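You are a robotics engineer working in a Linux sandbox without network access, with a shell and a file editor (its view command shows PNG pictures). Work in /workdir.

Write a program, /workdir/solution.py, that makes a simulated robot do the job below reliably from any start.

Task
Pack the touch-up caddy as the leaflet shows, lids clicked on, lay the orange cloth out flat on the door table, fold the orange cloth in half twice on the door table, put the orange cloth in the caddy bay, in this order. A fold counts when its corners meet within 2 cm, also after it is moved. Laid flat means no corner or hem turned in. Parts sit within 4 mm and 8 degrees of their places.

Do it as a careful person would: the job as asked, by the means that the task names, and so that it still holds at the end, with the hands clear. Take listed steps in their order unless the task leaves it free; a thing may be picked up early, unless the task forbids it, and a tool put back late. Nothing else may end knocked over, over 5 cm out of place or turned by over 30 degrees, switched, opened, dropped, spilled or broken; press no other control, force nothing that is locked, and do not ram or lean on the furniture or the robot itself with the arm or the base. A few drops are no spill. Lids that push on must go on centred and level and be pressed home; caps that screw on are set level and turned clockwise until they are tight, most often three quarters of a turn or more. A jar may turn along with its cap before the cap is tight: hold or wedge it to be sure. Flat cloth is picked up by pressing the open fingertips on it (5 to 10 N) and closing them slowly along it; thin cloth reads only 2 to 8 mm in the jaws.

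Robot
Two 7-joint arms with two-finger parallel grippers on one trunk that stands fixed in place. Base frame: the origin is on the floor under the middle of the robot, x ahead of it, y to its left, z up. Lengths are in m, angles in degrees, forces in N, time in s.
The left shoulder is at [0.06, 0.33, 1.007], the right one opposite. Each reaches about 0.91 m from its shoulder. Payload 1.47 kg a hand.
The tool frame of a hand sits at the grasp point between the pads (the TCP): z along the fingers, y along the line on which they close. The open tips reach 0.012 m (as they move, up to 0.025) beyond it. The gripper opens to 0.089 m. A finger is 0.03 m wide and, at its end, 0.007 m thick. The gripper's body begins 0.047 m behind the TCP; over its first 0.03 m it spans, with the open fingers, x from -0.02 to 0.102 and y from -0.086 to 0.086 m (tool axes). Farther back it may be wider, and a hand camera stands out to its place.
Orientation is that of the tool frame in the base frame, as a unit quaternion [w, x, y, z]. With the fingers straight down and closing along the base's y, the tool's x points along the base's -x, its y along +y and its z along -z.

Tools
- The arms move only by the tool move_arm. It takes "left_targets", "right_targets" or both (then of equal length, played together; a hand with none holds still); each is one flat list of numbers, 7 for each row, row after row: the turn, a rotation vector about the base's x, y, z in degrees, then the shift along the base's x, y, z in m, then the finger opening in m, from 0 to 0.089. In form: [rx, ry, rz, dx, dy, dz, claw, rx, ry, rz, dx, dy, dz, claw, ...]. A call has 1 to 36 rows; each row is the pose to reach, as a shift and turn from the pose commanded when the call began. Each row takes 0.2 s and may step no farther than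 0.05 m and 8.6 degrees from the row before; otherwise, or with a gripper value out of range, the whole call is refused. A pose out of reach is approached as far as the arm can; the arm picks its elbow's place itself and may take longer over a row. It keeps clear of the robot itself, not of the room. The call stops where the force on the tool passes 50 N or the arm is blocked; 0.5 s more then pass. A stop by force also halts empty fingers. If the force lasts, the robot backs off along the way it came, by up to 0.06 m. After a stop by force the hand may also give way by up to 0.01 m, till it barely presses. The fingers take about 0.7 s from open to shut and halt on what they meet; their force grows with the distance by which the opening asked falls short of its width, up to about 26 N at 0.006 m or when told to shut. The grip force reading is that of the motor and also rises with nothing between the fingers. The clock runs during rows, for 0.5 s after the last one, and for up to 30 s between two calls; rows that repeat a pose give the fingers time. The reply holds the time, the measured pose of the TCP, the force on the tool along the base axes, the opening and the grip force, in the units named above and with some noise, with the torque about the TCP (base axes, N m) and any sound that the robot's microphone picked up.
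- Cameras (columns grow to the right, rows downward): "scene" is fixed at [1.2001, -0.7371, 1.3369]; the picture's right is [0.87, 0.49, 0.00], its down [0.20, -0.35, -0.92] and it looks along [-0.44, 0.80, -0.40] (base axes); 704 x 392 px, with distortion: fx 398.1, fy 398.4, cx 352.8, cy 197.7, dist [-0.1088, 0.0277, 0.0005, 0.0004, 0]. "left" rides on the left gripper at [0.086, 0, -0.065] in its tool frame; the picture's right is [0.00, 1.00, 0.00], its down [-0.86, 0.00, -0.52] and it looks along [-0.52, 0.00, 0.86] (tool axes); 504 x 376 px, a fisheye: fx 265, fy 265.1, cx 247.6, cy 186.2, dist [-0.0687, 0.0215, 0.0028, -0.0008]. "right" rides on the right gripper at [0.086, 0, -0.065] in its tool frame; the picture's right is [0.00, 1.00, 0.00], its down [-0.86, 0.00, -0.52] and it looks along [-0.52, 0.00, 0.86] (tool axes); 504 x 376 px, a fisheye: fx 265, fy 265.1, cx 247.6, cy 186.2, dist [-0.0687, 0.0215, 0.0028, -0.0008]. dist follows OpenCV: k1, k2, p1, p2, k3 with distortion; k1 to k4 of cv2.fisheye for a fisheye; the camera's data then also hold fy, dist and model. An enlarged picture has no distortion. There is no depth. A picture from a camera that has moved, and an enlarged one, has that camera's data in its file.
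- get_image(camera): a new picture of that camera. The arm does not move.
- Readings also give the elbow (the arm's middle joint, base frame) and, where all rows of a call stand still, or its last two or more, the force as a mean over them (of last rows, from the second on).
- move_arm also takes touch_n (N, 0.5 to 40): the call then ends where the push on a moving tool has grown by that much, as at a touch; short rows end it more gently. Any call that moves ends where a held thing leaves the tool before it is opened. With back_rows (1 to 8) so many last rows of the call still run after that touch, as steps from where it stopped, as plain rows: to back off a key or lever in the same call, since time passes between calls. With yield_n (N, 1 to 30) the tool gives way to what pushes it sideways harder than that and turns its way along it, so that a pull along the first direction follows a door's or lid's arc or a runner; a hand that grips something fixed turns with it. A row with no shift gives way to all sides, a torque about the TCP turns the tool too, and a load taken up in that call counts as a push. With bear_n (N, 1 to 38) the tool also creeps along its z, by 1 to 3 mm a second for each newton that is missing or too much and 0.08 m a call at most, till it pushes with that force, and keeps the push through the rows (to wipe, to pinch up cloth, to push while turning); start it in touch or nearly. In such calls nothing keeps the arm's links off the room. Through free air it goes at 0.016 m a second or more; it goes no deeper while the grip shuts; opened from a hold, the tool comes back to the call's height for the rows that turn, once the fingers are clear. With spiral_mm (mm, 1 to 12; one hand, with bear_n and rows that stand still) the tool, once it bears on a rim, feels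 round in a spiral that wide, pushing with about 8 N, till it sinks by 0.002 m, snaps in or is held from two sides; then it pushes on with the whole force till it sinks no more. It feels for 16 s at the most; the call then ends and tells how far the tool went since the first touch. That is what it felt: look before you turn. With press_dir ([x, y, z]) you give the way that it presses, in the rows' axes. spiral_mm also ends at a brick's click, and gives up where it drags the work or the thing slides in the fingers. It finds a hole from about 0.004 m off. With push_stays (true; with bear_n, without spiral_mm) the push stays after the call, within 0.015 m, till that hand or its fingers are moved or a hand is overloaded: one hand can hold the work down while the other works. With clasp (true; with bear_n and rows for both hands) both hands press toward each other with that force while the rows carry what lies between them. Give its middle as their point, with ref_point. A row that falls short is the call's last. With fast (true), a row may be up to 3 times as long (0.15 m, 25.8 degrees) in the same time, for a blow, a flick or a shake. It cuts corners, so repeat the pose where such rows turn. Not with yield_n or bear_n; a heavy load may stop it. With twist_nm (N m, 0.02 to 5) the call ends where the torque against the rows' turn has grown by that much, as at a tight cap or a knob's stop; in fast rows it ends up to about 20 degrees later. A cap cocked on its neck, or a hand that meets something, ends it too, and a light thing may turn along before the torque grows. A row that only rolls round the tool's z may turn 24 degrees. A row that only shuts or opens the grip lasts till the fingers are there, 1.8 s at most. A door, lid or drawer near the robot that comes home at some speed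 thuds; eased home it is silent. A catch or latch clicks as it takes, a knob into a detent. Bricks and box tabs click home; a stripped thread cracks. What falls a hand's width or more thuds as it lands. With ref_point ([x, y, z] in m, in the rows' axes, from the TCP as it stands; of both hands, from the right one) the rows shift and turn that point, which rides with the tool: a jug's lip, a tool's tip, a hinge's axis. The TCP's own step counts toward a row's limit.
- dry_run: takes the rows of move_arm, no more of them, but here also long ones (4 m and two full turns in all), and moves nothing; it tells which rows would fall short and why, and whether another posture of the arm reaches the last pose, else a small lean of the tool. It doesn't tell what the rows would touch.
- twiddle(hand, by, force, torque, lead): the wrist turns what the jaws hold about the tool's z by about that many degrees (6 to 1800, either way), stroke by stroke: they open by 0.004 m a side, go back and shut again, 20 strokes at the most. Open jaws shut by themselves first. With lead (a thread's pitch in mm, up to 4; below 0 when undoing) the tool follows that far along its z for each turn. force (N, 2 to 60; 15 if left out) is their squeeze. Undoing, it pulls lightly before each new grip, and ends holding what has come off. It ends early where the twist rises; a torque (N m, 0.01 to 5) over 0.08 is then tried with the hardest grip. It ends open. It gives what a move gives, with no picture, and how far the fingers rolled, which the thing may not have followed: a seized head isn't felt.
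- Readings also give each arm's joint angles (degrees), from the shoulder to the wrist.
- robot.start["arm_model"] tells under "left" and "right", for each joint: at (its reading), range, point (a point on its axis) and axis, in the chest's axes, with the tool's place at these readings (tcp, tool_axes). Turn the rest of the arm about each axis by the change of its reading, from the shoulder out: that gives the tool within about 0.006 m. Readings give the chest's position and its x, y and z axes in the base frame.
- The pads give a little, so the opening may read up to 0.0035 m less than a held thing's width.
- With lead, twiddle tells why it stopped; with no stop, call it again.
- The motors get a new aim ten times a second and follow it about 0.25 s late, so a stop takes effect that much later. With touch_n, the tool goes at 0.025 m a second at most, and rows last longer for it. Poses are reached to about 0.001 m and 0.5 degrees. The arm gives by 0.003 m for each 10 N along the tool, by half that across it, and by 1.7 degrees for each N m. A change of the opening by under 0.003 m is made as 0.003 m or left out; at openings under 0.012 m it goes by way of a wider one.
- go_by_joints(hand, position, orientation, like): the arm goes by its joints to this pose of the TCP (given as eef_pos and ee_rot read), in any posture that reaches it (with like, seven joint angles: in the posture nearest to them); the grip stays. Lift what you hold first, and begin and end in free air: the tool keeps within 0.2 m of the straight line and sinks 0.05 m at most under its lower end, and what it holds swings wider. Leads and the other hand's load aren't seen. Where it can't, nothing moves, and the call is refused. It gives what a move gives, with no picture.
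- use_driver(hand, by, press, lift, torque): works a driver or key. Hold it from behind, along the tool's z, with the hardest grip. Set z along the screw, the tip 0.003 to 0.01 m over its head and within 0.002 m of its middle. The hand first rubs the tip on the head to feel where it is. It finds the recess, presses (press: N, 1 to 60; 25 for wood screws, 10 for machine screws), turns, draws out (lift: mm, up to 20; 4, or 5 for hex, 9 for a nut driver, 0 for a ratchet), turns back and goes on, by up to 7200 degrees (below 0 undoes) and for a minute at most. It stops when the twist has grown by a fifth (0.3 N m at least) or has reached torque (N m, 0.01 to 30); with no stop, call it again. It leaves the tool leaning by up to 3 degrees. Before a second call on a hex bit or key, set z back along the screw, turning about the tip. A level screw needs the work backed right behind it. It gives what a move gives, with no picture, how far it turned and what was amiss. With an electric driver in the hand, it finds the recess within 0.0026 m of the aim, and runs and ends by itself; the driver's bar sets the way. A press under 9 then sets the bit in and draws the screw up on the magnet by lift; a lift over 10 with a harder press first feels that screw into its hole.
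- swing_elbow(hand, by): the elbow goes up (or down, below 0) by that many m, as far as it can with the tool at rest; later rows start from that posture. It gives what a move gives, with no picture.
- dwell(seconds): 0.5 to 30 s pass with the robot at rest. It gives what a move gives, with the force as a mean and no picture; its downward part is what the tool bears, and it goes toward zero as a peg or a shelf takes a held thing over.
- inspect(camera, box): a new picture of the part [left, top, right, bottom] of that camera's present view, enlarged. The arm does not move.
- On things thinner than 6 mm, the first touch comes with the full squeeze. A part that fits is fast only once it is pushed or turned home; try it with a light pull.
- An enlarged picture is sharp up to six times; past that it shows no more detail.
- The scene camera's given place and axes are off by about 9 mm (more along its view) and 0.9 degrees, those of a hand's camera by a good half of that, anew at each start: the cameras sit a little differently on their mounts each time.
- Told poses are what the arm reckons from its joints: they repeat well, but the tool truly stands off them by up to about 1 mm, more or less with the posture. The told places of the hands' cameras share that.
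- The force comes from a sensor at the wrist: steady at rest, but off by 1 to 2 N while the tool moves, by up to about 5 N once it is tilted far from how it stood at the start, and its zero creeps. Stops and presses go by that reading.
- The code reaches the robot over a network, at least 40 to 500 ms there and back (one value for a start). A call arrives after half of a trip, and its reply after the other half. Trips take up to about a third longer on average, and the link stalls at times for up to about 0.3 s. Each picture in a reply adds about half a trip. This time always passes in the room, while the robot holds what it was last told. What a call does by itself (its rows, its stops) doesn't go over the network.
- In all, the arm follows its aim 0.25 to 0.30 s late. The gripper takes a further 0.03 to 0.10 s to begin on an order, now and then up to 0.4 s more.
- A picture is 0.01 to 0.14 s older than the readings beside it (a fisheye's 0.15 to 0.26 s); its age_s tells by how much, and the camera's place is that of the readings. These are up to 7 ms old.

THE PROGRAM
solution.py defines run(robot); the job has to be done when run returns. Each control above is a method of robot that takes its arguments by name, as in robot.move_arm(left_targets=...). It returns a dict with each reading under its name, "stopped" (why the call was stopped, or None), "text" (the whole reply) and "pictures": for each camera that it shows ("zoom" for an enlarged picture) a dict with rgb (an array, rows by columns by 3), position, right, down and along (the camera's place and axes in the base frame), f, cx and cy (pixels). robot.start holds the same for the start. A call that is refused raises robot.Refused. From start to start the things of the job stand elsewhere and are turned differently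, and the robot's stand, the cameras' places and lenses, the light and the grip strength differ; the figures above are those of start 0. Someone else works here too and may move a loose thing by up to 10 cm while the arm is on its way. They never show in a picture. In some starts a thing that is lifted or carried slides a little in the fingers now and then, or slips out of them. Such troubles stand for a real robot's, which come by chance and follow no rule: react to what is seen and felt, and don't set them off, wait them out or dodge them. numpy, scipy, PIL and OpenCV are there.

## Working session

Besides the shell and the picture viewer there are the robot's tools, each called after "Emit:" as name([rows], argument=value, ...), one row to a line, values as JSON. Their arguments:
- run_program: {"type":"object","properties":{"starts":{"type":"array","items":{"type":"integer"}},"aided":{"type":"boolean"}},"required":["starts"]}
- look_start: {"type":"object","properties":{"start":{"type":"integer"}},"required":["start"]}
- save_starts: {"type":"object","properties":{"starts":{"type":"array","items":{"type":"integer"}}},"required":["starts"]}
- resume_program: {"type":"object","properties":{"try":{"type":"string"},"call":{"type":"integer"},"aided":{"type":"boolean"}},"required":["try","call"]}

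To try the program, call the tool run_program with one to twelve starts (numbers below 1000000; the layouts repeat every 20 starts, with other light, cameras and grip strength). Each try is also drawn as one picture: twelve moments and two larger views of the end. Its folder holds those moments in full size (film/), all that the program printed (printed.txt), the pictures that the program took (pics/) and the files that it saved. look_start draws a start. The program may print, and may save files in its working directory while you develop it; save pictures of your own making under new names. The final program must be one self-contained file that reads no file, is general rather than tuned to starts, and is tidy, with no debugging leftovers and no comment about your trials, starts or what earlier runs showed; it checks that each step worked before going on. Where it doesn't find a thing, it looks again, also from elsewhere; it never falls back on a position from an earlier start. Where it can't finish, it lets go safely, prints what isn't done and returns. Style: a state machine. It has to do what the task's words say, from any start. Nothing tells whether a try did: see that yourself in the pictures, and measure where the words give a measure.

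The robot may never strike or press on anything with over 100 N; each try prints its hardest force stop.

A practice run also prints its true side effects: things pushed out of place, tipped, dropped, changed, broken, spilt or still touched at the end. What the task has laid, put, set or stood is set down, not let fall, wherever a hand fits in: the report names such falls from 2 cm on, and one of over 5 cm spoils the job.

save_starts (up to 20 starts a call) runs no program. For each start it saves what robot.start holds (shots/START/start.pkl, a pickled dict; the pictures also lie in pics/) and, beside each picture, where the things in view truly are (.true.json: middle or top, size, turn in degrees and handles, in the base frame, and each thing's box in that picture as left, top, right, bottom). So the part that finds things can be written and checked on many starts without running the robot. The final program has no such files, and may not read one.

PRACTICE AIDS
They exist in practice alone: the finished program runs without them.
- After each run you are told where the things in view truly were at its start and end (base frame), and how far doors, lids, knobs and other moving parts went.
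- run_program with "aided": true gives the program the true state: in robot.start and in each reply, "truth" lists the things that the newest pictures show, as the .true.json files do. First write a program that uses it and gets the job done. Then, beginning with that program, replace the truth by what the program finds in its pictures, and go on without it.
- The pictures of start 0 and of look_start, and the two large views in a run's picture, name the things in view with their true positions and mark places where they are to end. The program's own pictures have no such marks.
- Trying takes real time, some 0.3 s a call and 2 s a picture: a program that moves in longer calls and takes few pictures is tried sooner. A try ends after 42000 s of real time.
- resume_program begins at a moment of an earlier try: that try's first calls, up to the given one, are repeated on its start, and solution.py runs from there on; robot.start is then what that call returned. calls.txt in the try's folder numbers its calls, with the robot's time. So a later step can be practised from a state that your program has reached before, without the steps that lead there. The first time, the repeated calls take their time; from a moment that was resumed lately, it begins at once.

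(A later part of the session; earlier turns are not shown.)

```bash
cd /workdir; cat src/g_fold.py
```

```text
class Standing:
    """The states that slide the leaflet's stand out of the way and back."""

    PARKED = 0.925

    def __init__(self, job):
        self.job, self.rig, self.eye = job, job.rig, job.eye
        self.pose = self.home = self.goal = self.then = None
        self.slides = 0

    def find(self):
        """Looks for the stand where it should be, then from other places."""
        expected = self.pose if self.pose is not None else np.array([0.5, self.job.rack[1] - 0.58])
        models = [(BOARD[[3, 0, 1, 2]], 0.62, 0.58), (PLATE, 0.52, 0.84)]
        for aside, (corners, camera_x, x) in product((0, 0.15, -0.15), models[::1 if expected[0] < 0.72 else -1]):
            y = expected[1] + aside
            self.rig.go(self.rig.left, (*self.eye.pose([camera_x, y + 0.04, 1.38], 0, 25), WIDE), still=1)
            view = self.eye.look((0.65, y), (0.35, 0.42), TABLE + 0.1)
            pose = spot_stand(view, self.job.wood, corners, (x, y), (0.2, 0.2))
            dbg_stand(self, pose)  #dbg
            if pose is not None:
                self.pose = pose
                return
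        raise Trouble('the leaflet was not found')

    def note_place(self):
        self.find()
        self.home = self.pose
        return self.job.folding.find_heap

    def park(self):
        self.goal, self.then, self.slides = np.array([self.PARKED, self.home[1] + 0.015, 0]), self.job.folding.look_at_cloth, 0
        return self.check

    def bring_back(self):
        self.goal, self.then, self.slides = self.home, self.job.withdraw, 0
        return self.check

    def check(self):
        self.find()
        if length(self.pose[:2] - self.goal[:2]) < 0.02 and abs(self.pose[2] - self.goal[2]) < 6:
            return self.then
        self.slides += 1
        if self.slides > 4:
            raise Trouble('the leaflet cannot be slid')
        return self.slide

    def slide(self):
        """The right hand takes the stand by its gusset from behind and slides it along the table."""
        rig, arm = self.rig, self.rig.right
        blocked = rig.go(arm, (*gusset_hold(self.pose, 0.13), 0.06), gusset_hold(self.pose, 0.04), gusset_hold(self.pose), still=1)
        if not blocked:
            rig.go(arm, (None, None, 0), still=1)
            dbg('gusset', arm.width)  #dbg
            if 0.001 < arm.width < 0.007:
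                way = self.goal - self.pose
                aside = np.array([0, max(self.pose[1], self.goal[1]), 0])
                between = [(self.pose + share * way) * (1, 0, 1) + aside for share in (0.08, 0.92)]
                if not rig.go(arm, *map(gusset_hold, [*between, self.goal]), step=0.035):
                    self.pose = self.goal
        rig.go(arm, (None, None, 0.05), (None, None), (arm.p - 0.11 * arm.R[:, 2], None))
        if arm.p[0] > 0.6:
            rest = self.job.folding.right_rest
            rig.go(arm, (rest[0] + (0.13, 0.1, -0.02), rest[1]))
            rig.swing(arm, *rest, self.job.RIGHT_POSTURE)
        return self.check

    def is_clear_of(self, outline):
        """Whether the stand can slide away without running into the cloth."""
        return outline.rim[:, 1].min() > placed(self.home, STAND_HALF * (1, 1))[1] + 0.01


class Folding:
    """The states that lay the cloth out, fold it and put it into the bay."""

    MOST_LAYS = 22
    BITE = 0.026   # how much of the folded cloth the fingers take

    def __init__(self, job):
        self.job, self.rig, self.eye = job, job.rig, job.eye
        self.left, self.right = job.rig.arms
        self.outline = self.pinches = None
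        self.last, self.let_go_at = None, np.zeros((0, 2))   # the last kind of lay, and where it ended
        self.lays = self.square_lays = self.failures = 0
        self.folds = 0
        self.flat = self.stowed = False
        self.chance = np.random.default_rng(0)

    @property
    def y(self):
        """The middle of the room that the stand has left."""
        return self.job.standing.home[1] + 0.035

    @property
    def right_rest(self):
        return np.array([0.42, self.y - 0.4, 1.17]), tool(0, 30)

    # ---- looking

    def see(self, ys, z=TABLE):
        """The cloth's outline, from the first of these places along the table that shows all of it."""
        for y in ys:
            plans = {self.left: [(*self.eye.pose([0.52, y, 1.36], 0, 26), WIDE)]}
            if self.job.standing.pose[0] > 0.8:
                plans[self.right] = [(*self.right_rest, WIDE)]
            self.rig.move(plans, still=1)
            plan = Map(self.eye.look((0.68, y), (0.3, 0.34)), (0.68, y), (0.3, 0.34), z, 0.003)
            mask = cloth_mask(plan, self.job.wood)
            if mask.sum() * plan.cell ** 2 > 0.005 and not mask[:, :4].any() and not mask[:, -4:].any():
                low, high = plan.grid[mask > 0].min(0), plan.grid[mask > 0].max(0)
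                middle, half = (low + high) / 2, (high - low) / 2 + 0.025
                plan = Map(self.eye.look(middle, half), middle, half, z)
                self.outline = Outline(plan, cloth_mask(plan, self.job.wood))
                dbg_cloth(self)  #dbg
                return self.outline
        raise Trouble('the cloth was not found')

    def see_in_room(self):
        return self.see(self.y + np.array([0, 0.2, 0.45, -0.12]))

    # ---- pinching and letting go

    def plan(self, arm, xy, yaws, opening, inward=(0, 0)):
        floor = ground(self.job.rack, xy)
        cloud = np.vstack([self.job.packing.obstacles(), stand_cloud(self.job.standing.pose)])
        return plan_pinch(arm, xy, floor, yaws, opening, inward, cloud) if floor < RACK_TOP else None

    def pinch(self, pinches):
        """Presses the open fingertips on the cloth, closes them along it and lifts a little. Lets go again unless every hand holds."""
        rig, opening = self.rig, pinches[0].opening
        approaches = {pinch.arm: [(*carrying(pinch.xy - 0.001 * pinch.tilt * along(pinch.yaw), 0.1, pinch.yaw, pinch.tilt * along(pinch.yaw)), opening),
                                  pinch.pose(0.03, opening)] for pinch in pinches}
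        if rig.move(approaches):
            self.raise_hands(pinches)
            return False
        closing = [(-0.0035, claw) for claw in np.linspace(opening, 0, int(opening / 0.0052) + 1)]
        steps = [(0.008, opening), (-0.0035, opening), *closing, (-0.0035, 0), (0.004, 0), (0.004, 0), (0.014, 0), (0.03, 0)]
        stopped = rig.move({pinch.arm: [pinch.pose(*step) for step in steps] for pinch in pinches})
        dbg('pinch', stopped, [(np.round(p.xy, 3).tolist(), round(p.yaw), p.tilt, p.arm.width) for p in pinches])  #dbg
        if stopped or min(pinch.arm.width for pinch in pinches) < HOLDING:
            self.unpinch(pinches)
            return False
        return True

    def unpinch(self, pinches):
        """A pinch played backwards: the pressing fingertips draw the gathered cloth flat again."""
        claws = np.arange(0.006, pinches[0].opening + 0.009, 0.007)
        steps = [(0.006, 0), (-0.0012, 0), *[(-0.0012, claw) for claw in claws], (-0.0012, claws[-1]), (0.02, claws[-1])]
        self.rig.move({pinch.arm: [pinch.pose(*step) for step in steps] for pinch in pinches}, step=0.03)
        self.raise_hands(pinches)

    def raise_hands(self, pinches):
        self.rig.move({pinch.arm: [(at(pinch.arm.p, TABLE + 0.13), None)] for pinch in pinches})

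    def release_at(self, arm, xy, yaw, inward, floor=TABLE, least_tilt=0):
        tilt = max(arm.least_tilt(xy - 0.03 * inward, floor, yaw), arm.least_tilt(xy, floor, yaw), least_tilt)
        return Pinch(arm, xy - ONE_LAYER / 2 * inward, floor, yaw, tilt, ONE_LAYER, inward)

    # ---- laying the cloth out

    def count_lay(self):
        self.lays += 1
        if self.lays > self.MOST_LAYS:
            raise Trouble('the cloth could not be laid out and folded neatly')

    def pinch_a_tip(self):
        """With the left hand, pinches the sharpest tip that lies far from where the cloth was last held."""
        outline = self.outline
        origin = self.let_go_at.mean(0) if len(self.let_go_at) else outline.middle
        choices = []
        for tip in outline.tips:
            yaws = [yaw for yaw in wrap(around(heading(tip.inward) + 90, 75), 180)]
            for inset in (0.03, 0.045, 0.06, 0.08):
                pinch = self.plan(self.left, tip.xy + inset * tip.inward, yaws, ONE_LAYER)
                if pinch and outline.depth(pinch.xy) > 0.006:
                    choices.append((abs(tip.angle - 92) + 1000 * inset - 400 * length(tip.xy - origin) + 15 * self.failures * self.chance.normal(), pinch))
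                    break
        if not choices:
            raise Trouble('no part of the cloth is within reach')
        pinch = min(choices, key=lambda choice: choice[0])[1]
        return self.pinch([pinch])

    def lay_from_one_hand(self, start, end):
        """Lets the cloth hang from the left hand over one spot and draws it out along the table to another."""
        arm, way = self.left, unit(end - start)
        self.rig.go(arm, carrying(arm.p[:2], 0.15, heading(arm.R[:, 0])), carrying((arm.p[:2] + start) / 2, 0.46, 0), carrying(start, 0.46, 0), still=2)
        self.rig.go(arm, carrying(start + 0.02 * way, 0.4, 0), carrying(end - 0.07 * way, 0.035, 0), carrying(end, 0.008, 0), step=0.04)
        self.rig.go(arm, (None, None, 0.04), (None, None), (arm.p + at(0.02 * way, 0.1), None))
        self.last, self.let_go_at = 'one hand', end[None]

    def find_heap(self):
        """Takes the cloth out of the stand's way, into the lane between the stand and the caddy."""
        lane = (self.job.standing.home[1] + STAND_HALF[1] + self.job.rack[1] - BAY_HALF[1]) / 2 + 0.01
        outline = self.see(lane + np.array([-0.05, 0.2, -0.3]))
        if self.job.standing.is_clear_of(outline):
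            return self.job.standing.park
        self.count_lay()
        if self.pinch_a_tip():
            self.lay_from_one_hand(np.array([0.43, lane]), np.array([0.84, lane]))
        else:
            self.failures += 1
        return self.find_heap

    def look_at_cloth(self):
        """Decides what the cloth needs next in order to lie flat."""
        before = self.outline.share
        outline = self.see_in_room()
        self.folds = 0
        self.flat = outline.share > 0.97 and outline.sides.min() > SIDE - 0.012 and outline.gaps.max() < 0.006 + 0.001 * self.square_lays
        if self.flat:
            return self.fold_first
        self.count_lay()
        self.failures = self.failures + 1 if abs(outline.share - before) < 0.04 else 0
        for kind, a, b in self.holds():
            if (a - b) @ (0.25, 1) < 0:
                a, b = b, a
            yaws = around(heading(a - b) - 90, 45 if kind == 'square' else 75)
            self.pinches = [self.plan(self.left, a, yaws, ONE_LAYER, b - a), self.plan(self.right, b, yaws, ONE_LAYER, a - b)]
            if all(self.pinches):
                self.last = kind
                return self.lay_from_both_hands
        return self.lay_anew

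    def holds(self):
        """Pairs of spots for the two hands, the most promising first: the ends of a hem where one shows, else those of a diagonal."""
        outline = self.outline

        def at_hem(a, b):
            way = unit(b - a)
            return a + 0.03 * way + 0.012 * turned(way, 90), b - 0.03 * way + 0.012 * turned(way, 90)

        if outline.share > 0.7:
            corners = np.where(outline.gaps[:, None] < 0.02, outline.corners, outline.nearest(outline.corners))
            just_held = (length(corners[:, None] - self.let_go_at) < 0.08).any(1) & (self.last != 'one hand')

            def doubt(i):
                return max(outline.gaps[i - 1], outline.gaps[i], 0.022) + 0.008 * just_held[[i - 1, i]].sum() + 0.025 * abs(unit(corners[i] - corners[i - 1])[0])

            for i in sorted(range(4), key=lambda i: doubt(i) + 0.004 * self.failures * self.chance.normal()):
                if max(outline.gaps[i - 1], outline.gaps[i]) < 0.05:
                    yield 'square', *at_hem(corners[i - 1], corners[i])
        for doubt, a, b in sorted(outline.hems(), key=lambda hem: hem[0]):
            if doubt < (7 if self.last == 'diagonal' else 2.2) and self.last != 'hem':
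                yield 'hem', *at_hem(a, b)
        a, b = outline.ends()
        if length(b - a) > 0.335 and self.last != 'diagonal':
            yield 'diagonal', a + 0.03 * unit(b - a), b - 0.03 * unit(b - a)

    def lay_anew(self):
        if self.pinch_a_tip():
            self.lay_from_one_hand(np.array([0.59, self.y + 0.28]), np.array([0.59, self.y - 0.18]))
        return self.look_at_cloth

    def pair(self, middle, angle, apart, height, yaws=(-90, -90), lean=(0, 0)):
        """Poses of both hands on a line at that angle, the left one ahead. Their yaws count from the line; near the parked stand they lean away from it."""
        spots = middle + np.outer((1, -1), apart / 2 * along(angle))
        return {arm: carrying(xy, height, angle + yaw, (max(lean[0], 250 * (xy[0] - 0.66)), lean[1]))
                for arm, xy, yaw in zip(self.rig.arms, spots, yaws)}

    def carry(self, pairs, **options):
        return self.rig.move({arm: [pair[arm] for pair in pairs] for arm in self.rig.arms}, **options)

    def lay_from_both_hands(self):
        """Hangs the cloth from both hands, pulls it taut and draws it out on the table, the same face up."""
        rig, (a, b) = self.rig, (pinch.held for pinch in self.pinches)
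        if not self.pinch(self.pinches):
            self.last = None
            return self.look_at_cloth
        angle, apart, middle = heading(a - b), length(a - b) - 0.008, (a + b) / 2
        toward_robot = (self.outline.middle - middle) @ along(angle - 90) > -0.02
        top, height = np.array([0.69 if toward_robot else 0.5, self.y]), 0.27 if self.last == 'diagonal' else 0.335
        outward = np.array([10.0, 0])
        self.carry([self.pair((middle + top) / 2, (angle + 90) / 2, apart, 0.6 * height, lean=outward), self.pair(top, 90, apart, height, lean=2 * outward)], still=1)
        before, spread = self.left.p[1] - self.right.p[1], np.array([0, (0.38 - apart) / 2, 0])
        if min(self.left.width, self.right.width) > HOLDING:
            rig.move({self.left: [(self.left.p + spread, None)], self.right: [(self.right.p - spread, None)]}, step=0.02, touch_n=2)
            apart += self.left.p[1] - self.right.p[1] - before - 0.003
        dbg('taut', self.last, toward_robot, round(apart, 3), self.left.width, self.right.width)  #dbg
        drop = 0.3 if apart < 0.26 else 0.24
        way = np.array([-1.0 if toward_robot else 1.0, 0])
        start, end = np.array([0.605, self.y]) + np.outer((-1, 1), way) * (drop / 2 + 0.012)
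        start, end = (start, end) if toward_robot else (start - 0.018 * way, end - 0.018 * way)
        path = [(start, drop + 0.03)] * 3 + [(start + 0.012 * way, drop), (end - 0.03 * way, 0.022), (end, 0.008)]
        self.carry([self.pair(xy, 90, apart, height, lean=outward) for xy, height in path], step=0.04)
        self.let_go_at = end + np.outer((1, -1), (0, apart / 2))
        self.unpinch([self.release_at(arm, xy, 0, unit(end - xy), least_tilt=0 if toward_robot else 8) for arm, xy in zip(rig.arms, self.let_go_at)])
        self.square_lays += self.last == 'square'
        return self.look_at_cloth

    # ---- folding

    def fold(self, facing, opening, yaws, angle, crease):
        """Lifts the cloth by its midline, so that the halves hang together, turns that line to `angle` and draws the cloth out with its crease at a spot."""
        a, b = self.outline.midline(facing)
        line, way = heading(a - b), along(angle + 90)
        a, b = a - HALF_FINGER * along(line), b + HALF_FINGER * along(line)
        pinches = [self.plan(arm, xy, [line + yaw], opening) for arm, xy, yaw in zip(self.rig.arms, (a, b), yaws)]
        if not all(pinches) or not self.pinch(pinches):
            return False

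        def pair(xy, angle, height, lean=0):
            return self.pair(xy, angle, length(a - b) - 0.001, height, yaws, -lean * along(angle + 90))

        drop, middle = (SIDE - opening) / 2, (a + b) / 2
        end = crease - opening / 2 * way
        start = end - (drop + 0.065) * way
        lift = [pair(middle + share * (start - middle), line + share * (angle - line), drop + 0.03) for share in (0, 1 / 3, 2 / 3, 1)]
        self.carry(lift, step=0.025, still=2)
        dbg_shot(self, 'up', start)  #dbg
        lay = [(drop + 0.06, drop + 0.01, 0), (drop + 0.005, drop - 0.015, 10), (0.04, 0.028, 30), (0, 0.011, 35)]
        self.carry([pair(end - back * way, angle, height, lean) for back, height, lean in lay], step=0.025)
        dbg('folded', self.left.width, self.right.width)  #dbg
        self.leave_crease(self.rig.arms, way)
        self.last, self.let_go_at = None, np.zeros((0, 2))
        return True

    def leave_crease(self, arms, way):
        """Opens the fingers a little and draws them off the crease, which they tip over."""
        leaving = [(0.004, 0, 0.012), (0.01, 0, 0.018), (0.024, 0.006, 0.018), (0.045, 0.025, 0.018), (0.04, 0.06, 0.018)]
        self.rig.move({arm: [(arm.p + at(ahead * way, rise), None, claw) for ahead, rise, claw in leaving] for arm in arms})

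    def fold_first(self):
        if self.fold(90, 0.05, (0, 0), 30, np.array([0.583, self.y - 0.015]) + SIDE / 4 * along(120)):
            return self.check_first_fold
        self.count_lay()
        return self.lay_anew if self.chance.random() < 0.3 else self.look_at_cloth

    def check_first_fold(self):
        outline = self.see_in_room()
        short, long = np.sort(outline.sides).reshape(2, 2)
        if abs(outline.share - 0.5) < 0.05 and short.max() < SIDE / 2 + 0.018 and abs(long - SIDE).max() < 0.02 and outline.gaps.max() < 0.014:
            self.folds = 1
            return self.fold_second
        return self.look_at_cloth

    def fold_second(self):
        if self.fold(120, ALL_LAYERS, (0, -180), 90, np.array([TABLE_NEAR + 0.04, self.y - 0.03])):
            return self.check_second_fold
        self.count_lay()
        return self.check_first_fold

    def check_second_fold(self):
        outline = self.see_in_room()
        if abs(outline.share - 0.26) < 0.04 and abs(outline.sides - SIDE / 2).max() < 0.025:
            self.folds = 2
            return self.take_folded
        return self.look_at_cloth

    # ---- into the bay

    def take_folded(self):
        """One finger slides the folded cloth until its crease stands over the table's edge; the other one closes on it from below."""
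        rig, arm, opening = self.rig, self.left, 0.06
        crease = self.outline.midline(180)[0]
        first = crease + (self.BITE, 0)
        edge = np.array([table_edge(self.eye.look((TABLE_NEAR, crease[1]), (0.04, 0.21)), crease[1]) + 0.003, crease[1]])
        dbg('edge', edge, first)  #dbg

        def pose(xy, height, lean, claw):
            R = Rot.from_euler('y', -lean, degrees=True).as_matrix() @ tool(90)
            return at(xy, TABLE + height) - tip_length(claw) * R[:, 2] - claw / 2 * R[:, 1], R, claw

        if rig.go(arm, pose(first, 0.12, 0, opening), pose(first, 0.035, 0, opening)):
            raise Trouble('the folded cloth is out of reach')
        slide = [pose(first, height, 0, opening) for height in (0.015, 0.004, 0)] + [pose(xy, 0, 0, opening) for xy in np.linspace(first, edge, 7)]
        scoop = [pose(edge, 0.001, lean, opening) for lean in range(0, 36, 7)] + [pose(edge, 0.001, 35, claw) for claw in np.linspace(opening, 0.022, 6)]
        stopped = rig.go(arm, *slide, *scoop, pose(edge, 0.006, 35, 0.014), pose(edge, 0.009, 35, 0.006), *[pose(edge, 0.01, 35, 0)] * 3)
        dbg('scoop', stopped, arm.width, arm.force)  #dbg
        dbg_shot(self, 'scooped', first, 0.12, 0.9)  #dbg
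        if stopped or arm.width < 2 * HOLDING:
            rig.go(arm, pose(edge, 0.012, 35, opening), pose(edge, 0.012, 0, opening), pose(edge, 0.1, 0, opening))
            self.count_lay()
            return self.check_second_fold
        return self.stow

    def stow(self):
        """Hangs the folded cloth from the hand and draws it over the bay's side wall, so that its loose corners trail."""
        rig, arm, rack, drop = self.rig, self.left, self.job.rack, SIDE / 2 - self.BITE
        way, floor = along(rack[2] + 90), BAY_FLOOR - TABLE
        end = placed(rack, BAY_MIDDLE) + (drop - SIDE / 4 + 0.002) * way
        start, lifted = end - (drop + 0.11) * way, arm.p[:2] + (drop + 0.02, 0)
        rig.go(arm, carrying(arm.p[:2] + (0.6 * drop, 0), 0.8 * drop, 90, (20, 0)), carrying(lifted, drop + 0.03, 90), step=0.025)
        dbg_shot(self, 'lifted', arm.p)  #dbg
        rig.go(arm, *[carrying(lifted + share * (start - lifted), drop + 0.03, 90 + share * (rack[2] - 90)) for share in (1 / 3, 2 / 3, 1)], step=0.025, still=2)
        dbg_shot(self, 'over', start)  #dbg
        lay = [(drop + 0.1, drop + 0.02, 0), (drop + 0.02, drop - 0.005, 10), (0.04, floor + 0.035, 25), (0, floor + 0.013, 30)]
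        rig.go(arm, *[carrying(end - back * way, height, rack[2], -lean * way) for back, height, lean in lay], step=0.02)
        dbg('stowed', arm.width)  #dbg
        dbg_shot(self, 'laid', end, 0.14, 0.9)  #dbg
        rig.go(arm, *[(arm.p + at(ahead * way, rise), None, claw) for ahead, rise, claw in ((0.002, 0, 0.012), (0.008, 0.001, 0.016), (0.02, 0.012, 0.016), (0.035, 0.035, 0.016), (0.04, 0.12, 0.016))])
        return self.check_bay

    def check_bay(self):
        rack = self.job.rack
        outline = self.see(rack[1] + np.array([0, -0.3, -0.55]), BAY_FLOOR + 0.004)
        inside = (abs(own(rack, outline.rim) - BAY_MIDDLE) < BAY_HALF + 0.006).all()
        self.stowed = inside and abs(outline.share - 0.25) < 0.05
        return self.job.standing.bring_back if self.stowed else self.look_at_cloth
```

```bash
cd /workdir; cat src/f_pack.py src/h_job.py src/z_dbg.py; cat dev/x6.py dev/x7.py
```

```text
# ---------------------------------------------------------------- the job, as states that each return the next one

@dataclass(eq=False)
class Seat:
    kind: Kind
    colour: str
    spot: np.ndarray   # in the rack's frame
    tries: int = 0
    filled: bool = False


class Packing:
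    """The states that find the caddy and pack it."""

    PECKS = np.vstack([np.zeros((1, 2)), 0.0008 * along([90, 270, 0, 180]), 0.0014 * along([45, 225, 135, 315])])

    def __init__(self, job):
        self.job, self.rig, self.eye, self.arm = job, job.rig, job.eye, job.rig.left
        self.seat = self.way = self.held = None
        self.seats, self.loose = [], []
        self.vain_looks = 0

    def goal(self, seat):
        return np.array([*placed(self.job.rack, seat.spot), self.job.rack[2]])

    def seated(self):
        return [Part(s.kind, s.colour, self.goal(s), s.kind.home) for s in self.seats if s.filled]

    def obstacles(self, but=None):
        return np.vstack([caddy_cloud(self.job.rack)] + [part.cloud() for part in self.seated() + self.loose if part is not but])

    def look_down(self, xy, half, z, yaw=10.0):
        """A close view from straight above a spot."""
        self.rig.go(self.arm, (at(self.arm.p, max(self.arm.p[2], 1.0)), None), (*self.eye.pose(at(xy, 1.11), yaw, 28), 0.07), still=1)
        return self.eye.look(xy, half, z)

    def refit_rack(self, view, reaches):
        rack, _, agreeing = fit_rims([view.picture], self.eye.mount, RACK_RIMS, self.job.rack, RACK_TOP, reaches)
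        dbg('   rack', (rack - self.job.rack) * [1e3, 1e3, 1], round(agreeing, 2))  #dbg
        if agreeing > 0.4:
            self.job.rack = rack
        return agreeing > 0.4

    def find_caddy(self):
        for y in (0.6, 0.35, 0.75, 0.1):
            self.rig.go(self.arm, self.eye.pose([0.55, y, 1.33], 0, 28), still=1)
            view = self.eye.look((0.62, y), (0.2, 0.3))
            self.job.rack = spot_rack(view, (0.62, y), (0.22, 0.35))
            if self.job.rack is not None and self.calibrate(view):
                return self.survey_parts
        raise Trouble('the caddy was not found')

    def calibrate(self, far_view):
        """Finds the camera's mount and the rack's pose from views at several turns, and lists the seats."""
        pictures = [far_view.picture]
        for y, yaw in ((0.06, 0), (0.0, 75), (0.0, -40), (-0.06, 0)):
            self.rig.go(self.arm, self.eye.pose(at(placed(self.job.rack, (0.02, y)), 1.11), self.job.rack[2] + yaw, 25), still=2)
            pictures.append(self.eye.look(placed(self.job.rack, (0.018, 0)), (0.05, 0.12), RACK_TOP).picture)
        rack, mount, agreeing = fit_rims(pictures, np.zeros(6), RACK_RIMS, self.job.rack, RACK_TOP, (0.008, 0.005, 0.003, 0.0015, 0.001), True)
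        dbg('rack', rack, mount, agreeing)  #dbg
        if agreeing < 0.7:
            return False
        self.job.rack, self.eye.mount = rack, mount
        view = View(far_view.picture, mount)
        self.job.wood = wood_tint(view, rack)
        columns = list(zip(read_strips(view, self.job.wood, rack), COLUMNS))
        self.seats = ([Seat(STICK, paint, np.array([SLOT_X, y])) for paint, y in columns] + [Seat(JAR, paint, np.array([0, y])) for paint, y in columns]
                      + [Seat(LID, 'black', np.array([0, y])) for y in COLUMNS] + [Seat(MARKER, 'walnut', np.array([0, MARKER_Y]))])
        return True

    def survey_parts(self):
        """Lists the loose parts in and around the caddy; each look that misses a part is made from another side."""
        side = (0.0, 0.12, -0.12)[self.vain_looks % 3]
        middle = placed(self.job.rack, (-0.09, side))
        self.rig.go(self.arm, (at(self.arm.p, max(self.arm.p[2], 1.02)), None), (*self.eye.pose(at(middle - (0.02, 0), 1.29), 0, 25), WIDE), still=1)
        view = self.eye.look(middle, 0.2)
        rough = spot_rack(view, middle, 0.25) if not self.refit_rack(view, (0.003, 0.0015)) else None
        if rough is not None:
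            self.job.rack = rough
            self.refit_rack(view, (0.004, 0.002))
        marks = [Part(STICK, '', at(placed(self.job.rack, (STRIP_X, y)), self.job.rack[2]), RACK_TOP - STICK.height) for y in COLUMNS]
        marks += [Part(MARKER, '', at(placed(self.job.rack, (0, MARKER_Y)), 0), RACK_TOP - MARKER.height)] + self.seated()
        self.loose = []
        for seat in sorted((s for s in self.seats if not s.filled), key=lambda s: -s.kind.width):
            z = BAY_FLOOR + seat.kind.height
            pose = spot_part(view, self.job.wood, seat.kind, seat.colour, middle, 0.2, z, marks + self.loose)
            if pose is not None:
                foot = ground(self.job.rack, pose)
                pose[:2] = view.points(view.pixels(at(pose, z)), foot + seat.kind.height)
                self.loose.append(Part(seat.kind, seat.colour, pose, foot))
        dbg('loose', [(p.kind.name, p.colour, np.round(p.pose, 3).tolist()) for p in self.loose])  #dbg
        self.seat = None
        return self.check_rack

    def check_rack(self):
        """Measures the rack from close by, and sees whether the part just let go sits in its seat."""
        seat = self.seat
        view = self.look_down(self.goal(seat) if seat else placed(self.job.rack, (0.02, 0)), (0.07, 0.19), RACK_TOP)
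        steady = self.refit_rack(view, (0.002, 0.001))
        if seat:
            top = seat.kind.home + seat.kind.height
            view = self.eye.look(self.goal(seat), 0.045, top)
            pose = spot_part(view, self.job.wood, seat.kind, seat.colour, self.goal(seat), 0.006, top)
            if pose is not None:
                pose = measure_part(view, self.eye.mount, Part(seat.kind, seat.colour, pose, seat.kind.home))
                dbg('   seated', (own(self.job.rack, pose) - seat.spot) * 1e3, wrap(pose[2] - self.job.rack[2], 180))  #dbg
                straight = seat.kind.round or abs(wrap(pose[2] - self.job.rack[2], 180)) < 4
                seat.filled = straight and length(own(self.job.rack, pose) - seat.spot) < 0.004
            if not (seat.filled and steady):
                return self.survey_parts
        return self.choose_part

    def choose_part(self):
        """Of the leaflet's present step, takes the part that is easiest to get at."""
        waiting = [s for s in self.seats if not s.filled]
        if not waiting:
            return self.job.standing.note_place
        step = [s for s in waiting if s.kind is waiting[0].kind and s.tries < 6]
        if not step:
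            raise Trouble(f'the {waiting[0].colour} {waiting[0].kind.name} could not be packed')
        choices = [(plan_transfer(self.arm, part, self.goal(seat), self.obstacles(part)), seat)
                   for seat in step for part in self.loose if part.kind is seat.kind and part.colour == seat.colour]
        if not choices:
            self.vain_looks += 1
            step[0].tries += 2
            return self.survey_parts
        self.way, self.seat = max(choices, key=lambda choice: choice[0].merit)
        self.seat.tries += 1
        return self.take_part

    def take_part(self):
        rig, arm, part = self.rig, self.arm, self.way.part
        dbg('==', part.kind.name, part.colour, rig.reply['time_s'])  #dbg
        view = self.look_down(part.pose, 0.05, part.top, self.way.take_yaw)
        pose = spot_part(view, self.job.wood, part.kind, part.colour, part.pose, 0.008, part.top)
        if pose is None:
            dbg('   GONE')  #dbg
            return self.survey_parts
        part.pose = pose
        part.pose = measure_part(view, self.eye.mount, part)
        self.way = way = plan_transfer(arm, part, self.goal(self.seat), self.obstacles(part))
        dbg('   at', part.pose, 'room %.4f' % way.room, way.turn, way.tilt, round(way.shift, 3), way.take_yaw, true_near(self.eye.truth, part.pose))  #dbg
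        if way.room < 0.001:
            return self.nudge_part
        p, R = way.hand(part.pose, part.foot, way.take_yaw)
        over = p + (part.kind.height - part.kind.grip + 0.008) * UP
        rig.go(arm, (at(p, max(over[2], 0.995)), R, way.opening), (over, R))
        blocked = rig.go(arm, (p, R), step=0.005, touch_n=4) or arm.p[2] > p[2] + 0.002
        if not blocked:
            rig.go(arm, (None, None, way.span - 0.008))
        dbg('   held', blocked, arm.width, (arm.p - p) * 1e3, arm.force)  #dbg
        if blocked or abs(arm.width - way.span) > 0.002:
            rig.go(arm, (None, None, way.opening), (arm.p + 0.03 * UP, None))
            return self.survey_parts
        self.held = (at(part.pose, part.foot) - arm.p) @ arm.R * (1, 0, 1), arm.R
        return self.seat_part

    def holding(self, xy, z, yaw):
        """Hand pose that has the held part's foot there."""
        foot, taken = self.held
        R = Rot.from_euler('z', yaw - 90 - heading(taken[:, 1]), degrees=True).as_matrix() @ taken
        return at(xy, z) - R @ foot, R

    def foot(self):
        return self.arm.p + self.arm.R @ self.held[0]

    def carry(self, xy, z, yaw):
        """Takes the held part to just over a spot, no higher than the things on the way ask for. False if it was lost."""
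        start, cloud = self.foot(), self.obstacles(self.way.part)
        passed = np.vstack([near(cloud, spot, 0.05) for spot in np.linspace(start[:2], xy[:2], 10)])
        high = max(passed[:, 2].max(), z, start[2]) + 0.011
        stopped = self.rig.go(self.arm, (self.arm.p + (high - start[2]) * UP, None), self.holding(xy, high, yaw), self.holding(xy, z + 0.011, yaw), step=0.035)
        if stopped: dbg('   CARRY', stopped, self.arm.width)  #dbg
        return not stopped and abs(self.arm.width - self.way.span) < 0.002

    def seat_part(self):
        """Lowers the part into its seat; where it lands on the rim, it is lifted and tried a little aside."""
        rig, arm, kind, goal = self.rig, self.arm, self.seat.kind, self.goal(self.seat)
        if not self.carry(goal, kind.mouth, self.way.leave_yaw):
            return self.put_back
        bottom = kind.mouth - 0.004 if kind is STICK else kind.home
        for peck in self.PECKS:
            aim = goal[:2] + turned(peck, goal[2])
            rig.go(arm, (arm.p + at(aim, kind.mouth + 0.002) - self.foot(), None), step=0.005, touch_n=3)
            rig.go(arm, (arm.p + at(aim, bottom) - self.foot(), None), step=0.004, touch_n=3)
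            dbg('   peck', peck * 1e3, (self.foot() - at(aim, kind.mouth)) * 1e3, arm.width, heard(rig))  #dbg
            if abs(arm.width - self.way.span) > 0.002:
                break
            if self.foot()[2] < kind.entered:
                self.loose.remove(self.way.part)
                return self.press_lid if kind is LID else self.let_go
            rig.go(arm, (arm.p + 0.002 * UP, None))
        return self.put_back

    def press_lid(self):
        """Lets go of the lid and presses on its middle with the fingertips, harder and harder, until it snaps home."""
        rig, arm, yaw = self.rig, self.arm, self.way.leave_yaw
        goal, top = self.goal(self.seat)[:2], LID.home + LID.height
        tilt = arm.least_tilt(goal + HALF_FINGER * along(yaw), top - 0.02, yaw)
        p, R = tip_pose(goal + min(0.004 * tilt, HALF_FINGER) * along(yaw), top, yaw, tilt, 0.008)
        rig.go(arm, (None, None, self.way.opening), (None, None), (arm.p + 0.02 * UP, None))
        for force in (16, 27, 38, 38):
            rig.go(arm, (p + 0.014 * UP, R, 0.008), (p + 0.007 * UP, R), still=1)
            rig.go(arm, (None, None), still=4, bear_n=force, press_dir=[0, 0, -1])
            dbg('   thumb', force, (arm.p - p) * 1e3, arm.force, heard(rig))  #dbg
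            home = 'snap' in rig.reply['text'] or 'click' in rig.reply['text']
            rig.go(arm, (arm.p + 0.045 * UP, None), step=0.015)
            dbg('   lifted', (arm.p - p) * 1e3, arm.force)  #dbg
            if home:
                break
        return self.check_rack

    def let_go(self):
        self.rig.go(self.arm, (None, None, self.way.opening), (None, None), (self.arm.p + 0.03 * UP, None))
        return self.check_rack

    def put_back(self):
        """Sets a part that would not go in down where it came from, so that it can be taken afresh."""
        rig, arm, part = self.rig, self.arm, self.way.part
        dbg('   PUT BACK', arm.width)  #dbg
        if arm.width > self.way.span - 0.005 and self.carry(part.pose, part.foot, self.way.take_yaw):
            rig.go(arm, (arm.p - 0.016 * UP, None), step=0.004, touch_n=3)
        rig.go(arm, (None, None, self.way.opening), (None, None), (arm.p + 0.03 * UP, None))
        return self.survey_parts

    def nudge_part(self):
        """Slides a part that the fingers cannot get around into the open."""
        rig, arm, part = self.rig, self.arm, self.way.part
        nudge = plan_nudge(arm, part, self.goal(self.seat), self.obstacles(part))
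        if nudge:
            (p, R), shift = nudge
            rig.go(arm, (at(p, 0.995), R, 0), (p + 0.012 * UP, R))
            rig.go(arm, (p - 0.003 * UP, R), step=0.004, touch_n=2)
            dbg('   nudge', shift, (arm.p - p) * 1e3, arm.force)  #dbg
            rig.go(arm, (arm.p + shift, None), step=0.005, bear_n=2.5, press_dir=[0, 0, -1])
            dbg('   nudged', (arm.p - p) * 1e3, arm.force)  #dbg
            rig.go(arm, (arm.p + 0.03 * UP, None))
        return self.survey_parts


class Job:
    """What the states share, and the first and last states."""

    LEFT_POSTURE, RIGHT_POSTURE = [-30, 0, 0, 80, 15, 60, -35], [10, -30, 0, 100, 0, 70, 10]

    def __init__(self, robot):
        self.rig = Rig(robot)
        self.eye = Eye(self.rig)
        self.rack = self.wood = None   # pose of the caddy's rack; tints of its bare wood
        self.packing, self.standing, self.folding = Packing(self), Standing(self), Folding(self)

    def get_ready(self):
        """Turns both hands so that their cameras are on the far side."""
        rig, (left, right) = self.rig, self.rig.arms
        rig.move({left: [(at(left.p, 1.25), None)] * 2, right: [([0.3, right.p[1], 1.22], None), ([0.3, -0.2, 1.25], None)]})
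        rig.swing(right, [0.33, -0.25, 1.2], tool(0, 30), self.RIGHT_POSTURE)
        rig.swing(left, *self.eye.pose([0.55, 0.6, 1.33], 0, 28), self.LEFT_POSTURE)
        return self.packing.find_caddy

    def give_up(self):
        """Lowers whatever the hands hold until it touches, lets go, and puts the stand back."""
        for arm in self.rig.arms:
            if arm.claw < arm.width and arm.width > HOLDING:
                self.rig.go(arm, (at(arm.p, TABLE + 0.03), None), step=0.02, touch_n=4)
                self.rig.go(arm, (None, None, min(arm.width + 0.02, WIDE)), still=2)
            self.rig.go(arm, (arm.p - 0.08 * arm.R[:, 2], None))
        return self.standing.bring_back if self.standing.goal is not None else self.withdraw

    def withdraw(self):
        left = self.rig.left
        self.rig.go(left, (at(left.p, max(left.p[2], 1.2)), None))

    def undone(self):
        standing, folding = self.standing, self.folding
        steps = [(f'packing the {seat.colour} {seat.kind.name}', seat.filled) for seat in self.packing.seats] or [('packing the caddy', False)]
        steps += [('laying the cloth flat', folding.flat), ('folding the cloth twice', folding.folds == 2), ('putting the cloth in the bay', folding.stowed),
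                  ('putting the leaflet back', standing.home is None or length(standing.pose[:2] - standing.home[:2]) < 0.04)]
        return [step for step, done in steps if not done]


def run(robot):
    job = Job(robot)
    state, after_trouble = job.get_ready, [job.give_up, job.withdraw]
    state = dbg_begin(job, state)  #dbg
    while state:
        try:
            dbg_state(job, state)  #dbg
            state = state()
        except (Trouble, robot.Refused) as trouble:
            print('Trouble:', trouble)
            state = after_trouble.pop(0) if after_trouble else None
    undone = job.undone()
    print('Not done: ' + '; '.join(undone) if undone else 'All done.')


import builtins, pickle
from itertools import combinations
np.set_printoptions(precision=3, suppress=True, linewidth=220)
DBG = dict(n=0, stop=None, state='')
def dbg(*a):
    with open('log.txt', 'a') as f: builtins.print(*a, file=f)
def tru(things):
    d = {}
    for t in things or []: d.setdefault(t['name'], t)
    return d
def true_near(things, xy):
    c = [t for t in things or [] if 'centre' in t and 'yaw' in t]
    t = min(c, key=lambda t: np.linalg.norm(np.array(t['centre'][:2]) - xy[:2]), default=None)
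    return t and (t['centre'], t['yaw'], t.get('tilt'))
def heard(rig): return [l.replace('the force on the tool changed by as much as was asked; ', 'TOUCH').replace("the commanded pose now lies on the row's line, as far along as the tool got", '').replace('stopped in ', '') for l in rig.reply['text'].split('\n') if not l.startswith(('left_', 'right_', 'time', 'chest', 'left joints', 'right joints', 'hardest', 'stops so'))][:3]
def dbg_move(rig, part, options):
    miss = {a.side: ((a.p - t[-1][0]) * 1e3).round() for a, t in part.items()}
    with open('joints.txt', 'a') as f: builtins.print(rig.reply['time_s'], DBG['state'], *[(a.side[0], a.p, np.round(a.joints).astype(int).tolist()) for a in part], heard(rig) or '', file=f)
    if 'touch_n' not in options and 'bear_n' not in options and (rig.reply['stopped'] or max(length(m) for m in miss.values()) > 5): dbg('  !move', rig.reply['time_s'], miss, str(heard(rig))[:400])
def dbg_save(im, tag):
    im = np.ascontiguousarray(im); cv2.putText(im, '%s %s' % (DBG.get('k', ''), tag), (5, im.shape[0] - 8), 0, 0.7, (255, 255, 255)); cv2.imwrite('see%02d.png' % DBG['n'], im); DBG['n'] += 1
def dbg_cloth(s):
    o = s.outline; c = tru(s.eye.truth).get('orange cloth'); C = np.array(c['own_corners']) if c else np.zeros((4, 3))
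    dbg('SEE', DBG['n'], DBG['state'], s.last, 't', s.rig.reply['time_s'], 'share %.3f' % o.share, 'sides', (o.sides * 1e3).round(), 'gaps', (o.gaps * 1e3).round(), c and c['lies_open'], 'd', (np.array([length(a - b) for a, b in combinations(C, 2)]) * 1e3).round(), 'z', (C[:, 2] * 1e3 - 880).round())
    im = np.clip(o.plan.rgb, 0, 255).astype(np.uint8)[..., ::-1].copy()
    for t in o.tips: cv2.putText(im, '%d' % t.angle, tuple(o.plan.cells(t.xy).astype(int).tolist()), 0, 0.4, (255, 255, 255))
    for k, q in enumerate(C): cv2.circle(im, tuple(o.plan.cells(q).astype(int).tolist()), 2, (255, 0, 0), -1); cv2.putText(im, 'abcd'[k], tuple((o.plan.cells(q + 0.012 * at(unit(o.middle - q[:2]), 0)) + (-4, 4)).astype(int).tolist()), 0, 0.45, (255, 60, 0))
    with open('outlines.pkl', 'ab') as f: pickle.dump(dict(n=DBG['n'], rgb=o.plan.rgb.astype(np.uint8), origin=o.plan.origin, wood=s.job.wood, C=C, last=s.last), f)
    big = np.full((430, 500, 3), 60, np.uint8); h, w = min(im.shape[0], 430), min(im.shape[1], 500); big[(430 - h) // 2:(430 - h) // 2 + h, (500 - w) // 2:(500 - w) // 2 + w] = im[:h, :w]
    dbg_save(big, '%s %s' % (DBG['state'][:11], s.last or ''))
def dbg_shot(s, tag, xy, half=0.19, z=0.98):
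    cam = DBG['scene']; d = (at(xy, z) - cam['position']) @ np.stack([cam['right'], cam['down'], cam['along']], 1); u = np.array([cam['cx'], cam['cy']]) + cam['f'] * d[:2] / d[2]; h = cam['f'] * half / d[2]
    try: r = s.rig.robot.inspect(camera='scene', box=[int(v) for v in (*np.clip(u - (h, 0.86 * h), 0, (660, 350)), *np.clip(u + (h, 0.86 * h), 40, (704, 392)))])
    except Exception as e: return dbg('no shot', e)
    c = tru(r.get('truth')).get('orange cloth'); dbg('SHOT', DBG['n'], tag, s.left.width, s.right.width, c and c['own_corners']); dbg_save(cv2.resize(r['pictures']['zoom']['rgb'][..., ::-1], (500, 430)), tag)
def dbg_stand(s, pose):
    t = tru(s.eye.truth).get('leaflet'); dbg('stand', pose, round(spot_stand.score, 2), t and (t['centre'], t['yaw']))
def dbg_state(job, state):
    DBG['state'] = state.__name__
    if state.__self__ is not job.packing: dbg('>', state.__name__, job.rig.reply['time_s'])
    dbg_hook(job, state)
def dbg_begin(job, state):
    robot = job.rig.robot; pics = robot.start.setdefault('pictures', {})
    for cam in ('left', 'scene'):
        if cam not in pics: pics.update(robot.get_image(camera=cam)['pictures'])
    DBG['scene'] = pics['scene']
    return dbg_first(job, state)
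def dbg_hook(job, state): pass
def dbg_first(job, state): return state
import traceback
def run(robot):
    job = Job(robot); state = dbg_begin(job, job.get_ready); errors = 0; Folding.MOST_LAYS = 10; folds = 0
    while state:
        try:
            dbg_state(job, state)
            if state.__name__ == 'look_at_cloth' and folds: state = job.standing.bring_back
            folds += state.__name__ == 'fold_second'
            state = state()
        except Exception as e:
            dbg('ERROR', traceback.format_exc()[-600:]); errors += 1
            if errors > 2: break
            owner = state.__self__
            state = job.standing.note_place if owner is job.packing and job.wood is not None else job.give_up
    dbg('UNDONE', job.undone(), job.rig.reply['time_s'])
def run(robot):
    rig = Rig(robot); eye = Eye(rig); arm = rig.left
    print(robot.start['text']); print(robot.start['left_joint angles'], robot.start['left_elbow'])
    def show(tag): print(tag, rig.reply['text'].replace('\n', ' | ')[:900])
    p, R = eye.pose([0.7, 0.58, 1.11], 10, 28)
    rig.go(arm, (at(arm.p, max(arm.p[2], 1.0)), None), (p, R, 0.07), still=1); show('A')
    print(robot.dry_run(left_targets=[0, 0, 0, -0.1, -0.1, 0.05, 0.07])['text'])
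    rig.go(arm, eye.pose([0.59, 0.51, 1.11], 10, 28), still=1); show('B')
    rig.go(arm, (arm.p + 0.05 * UP, None), still=1); show('C')
    try:
        rig.swing(arm, *eye.pose([0.55, 0.58, 1.29], 0, 25), Job.LEFT_POSTURE); show('D')
    except robot.Refused as e: print('refused', e)
    rig.go(arm, eye.pose([0.59, 0.51, 1.11], 10, 28), still=1); show('E')
    rig.go(arm, eye.pose([0.95, 0.71, 1.11], 10, 28), still=1); show('F')
    rig.go(arm, (arm.p + 0.05 * UP, None), still=1); show('G')
    rig.go(arm, (arm.p - (0.05, 0, 0), None), still=1); show('H')
```

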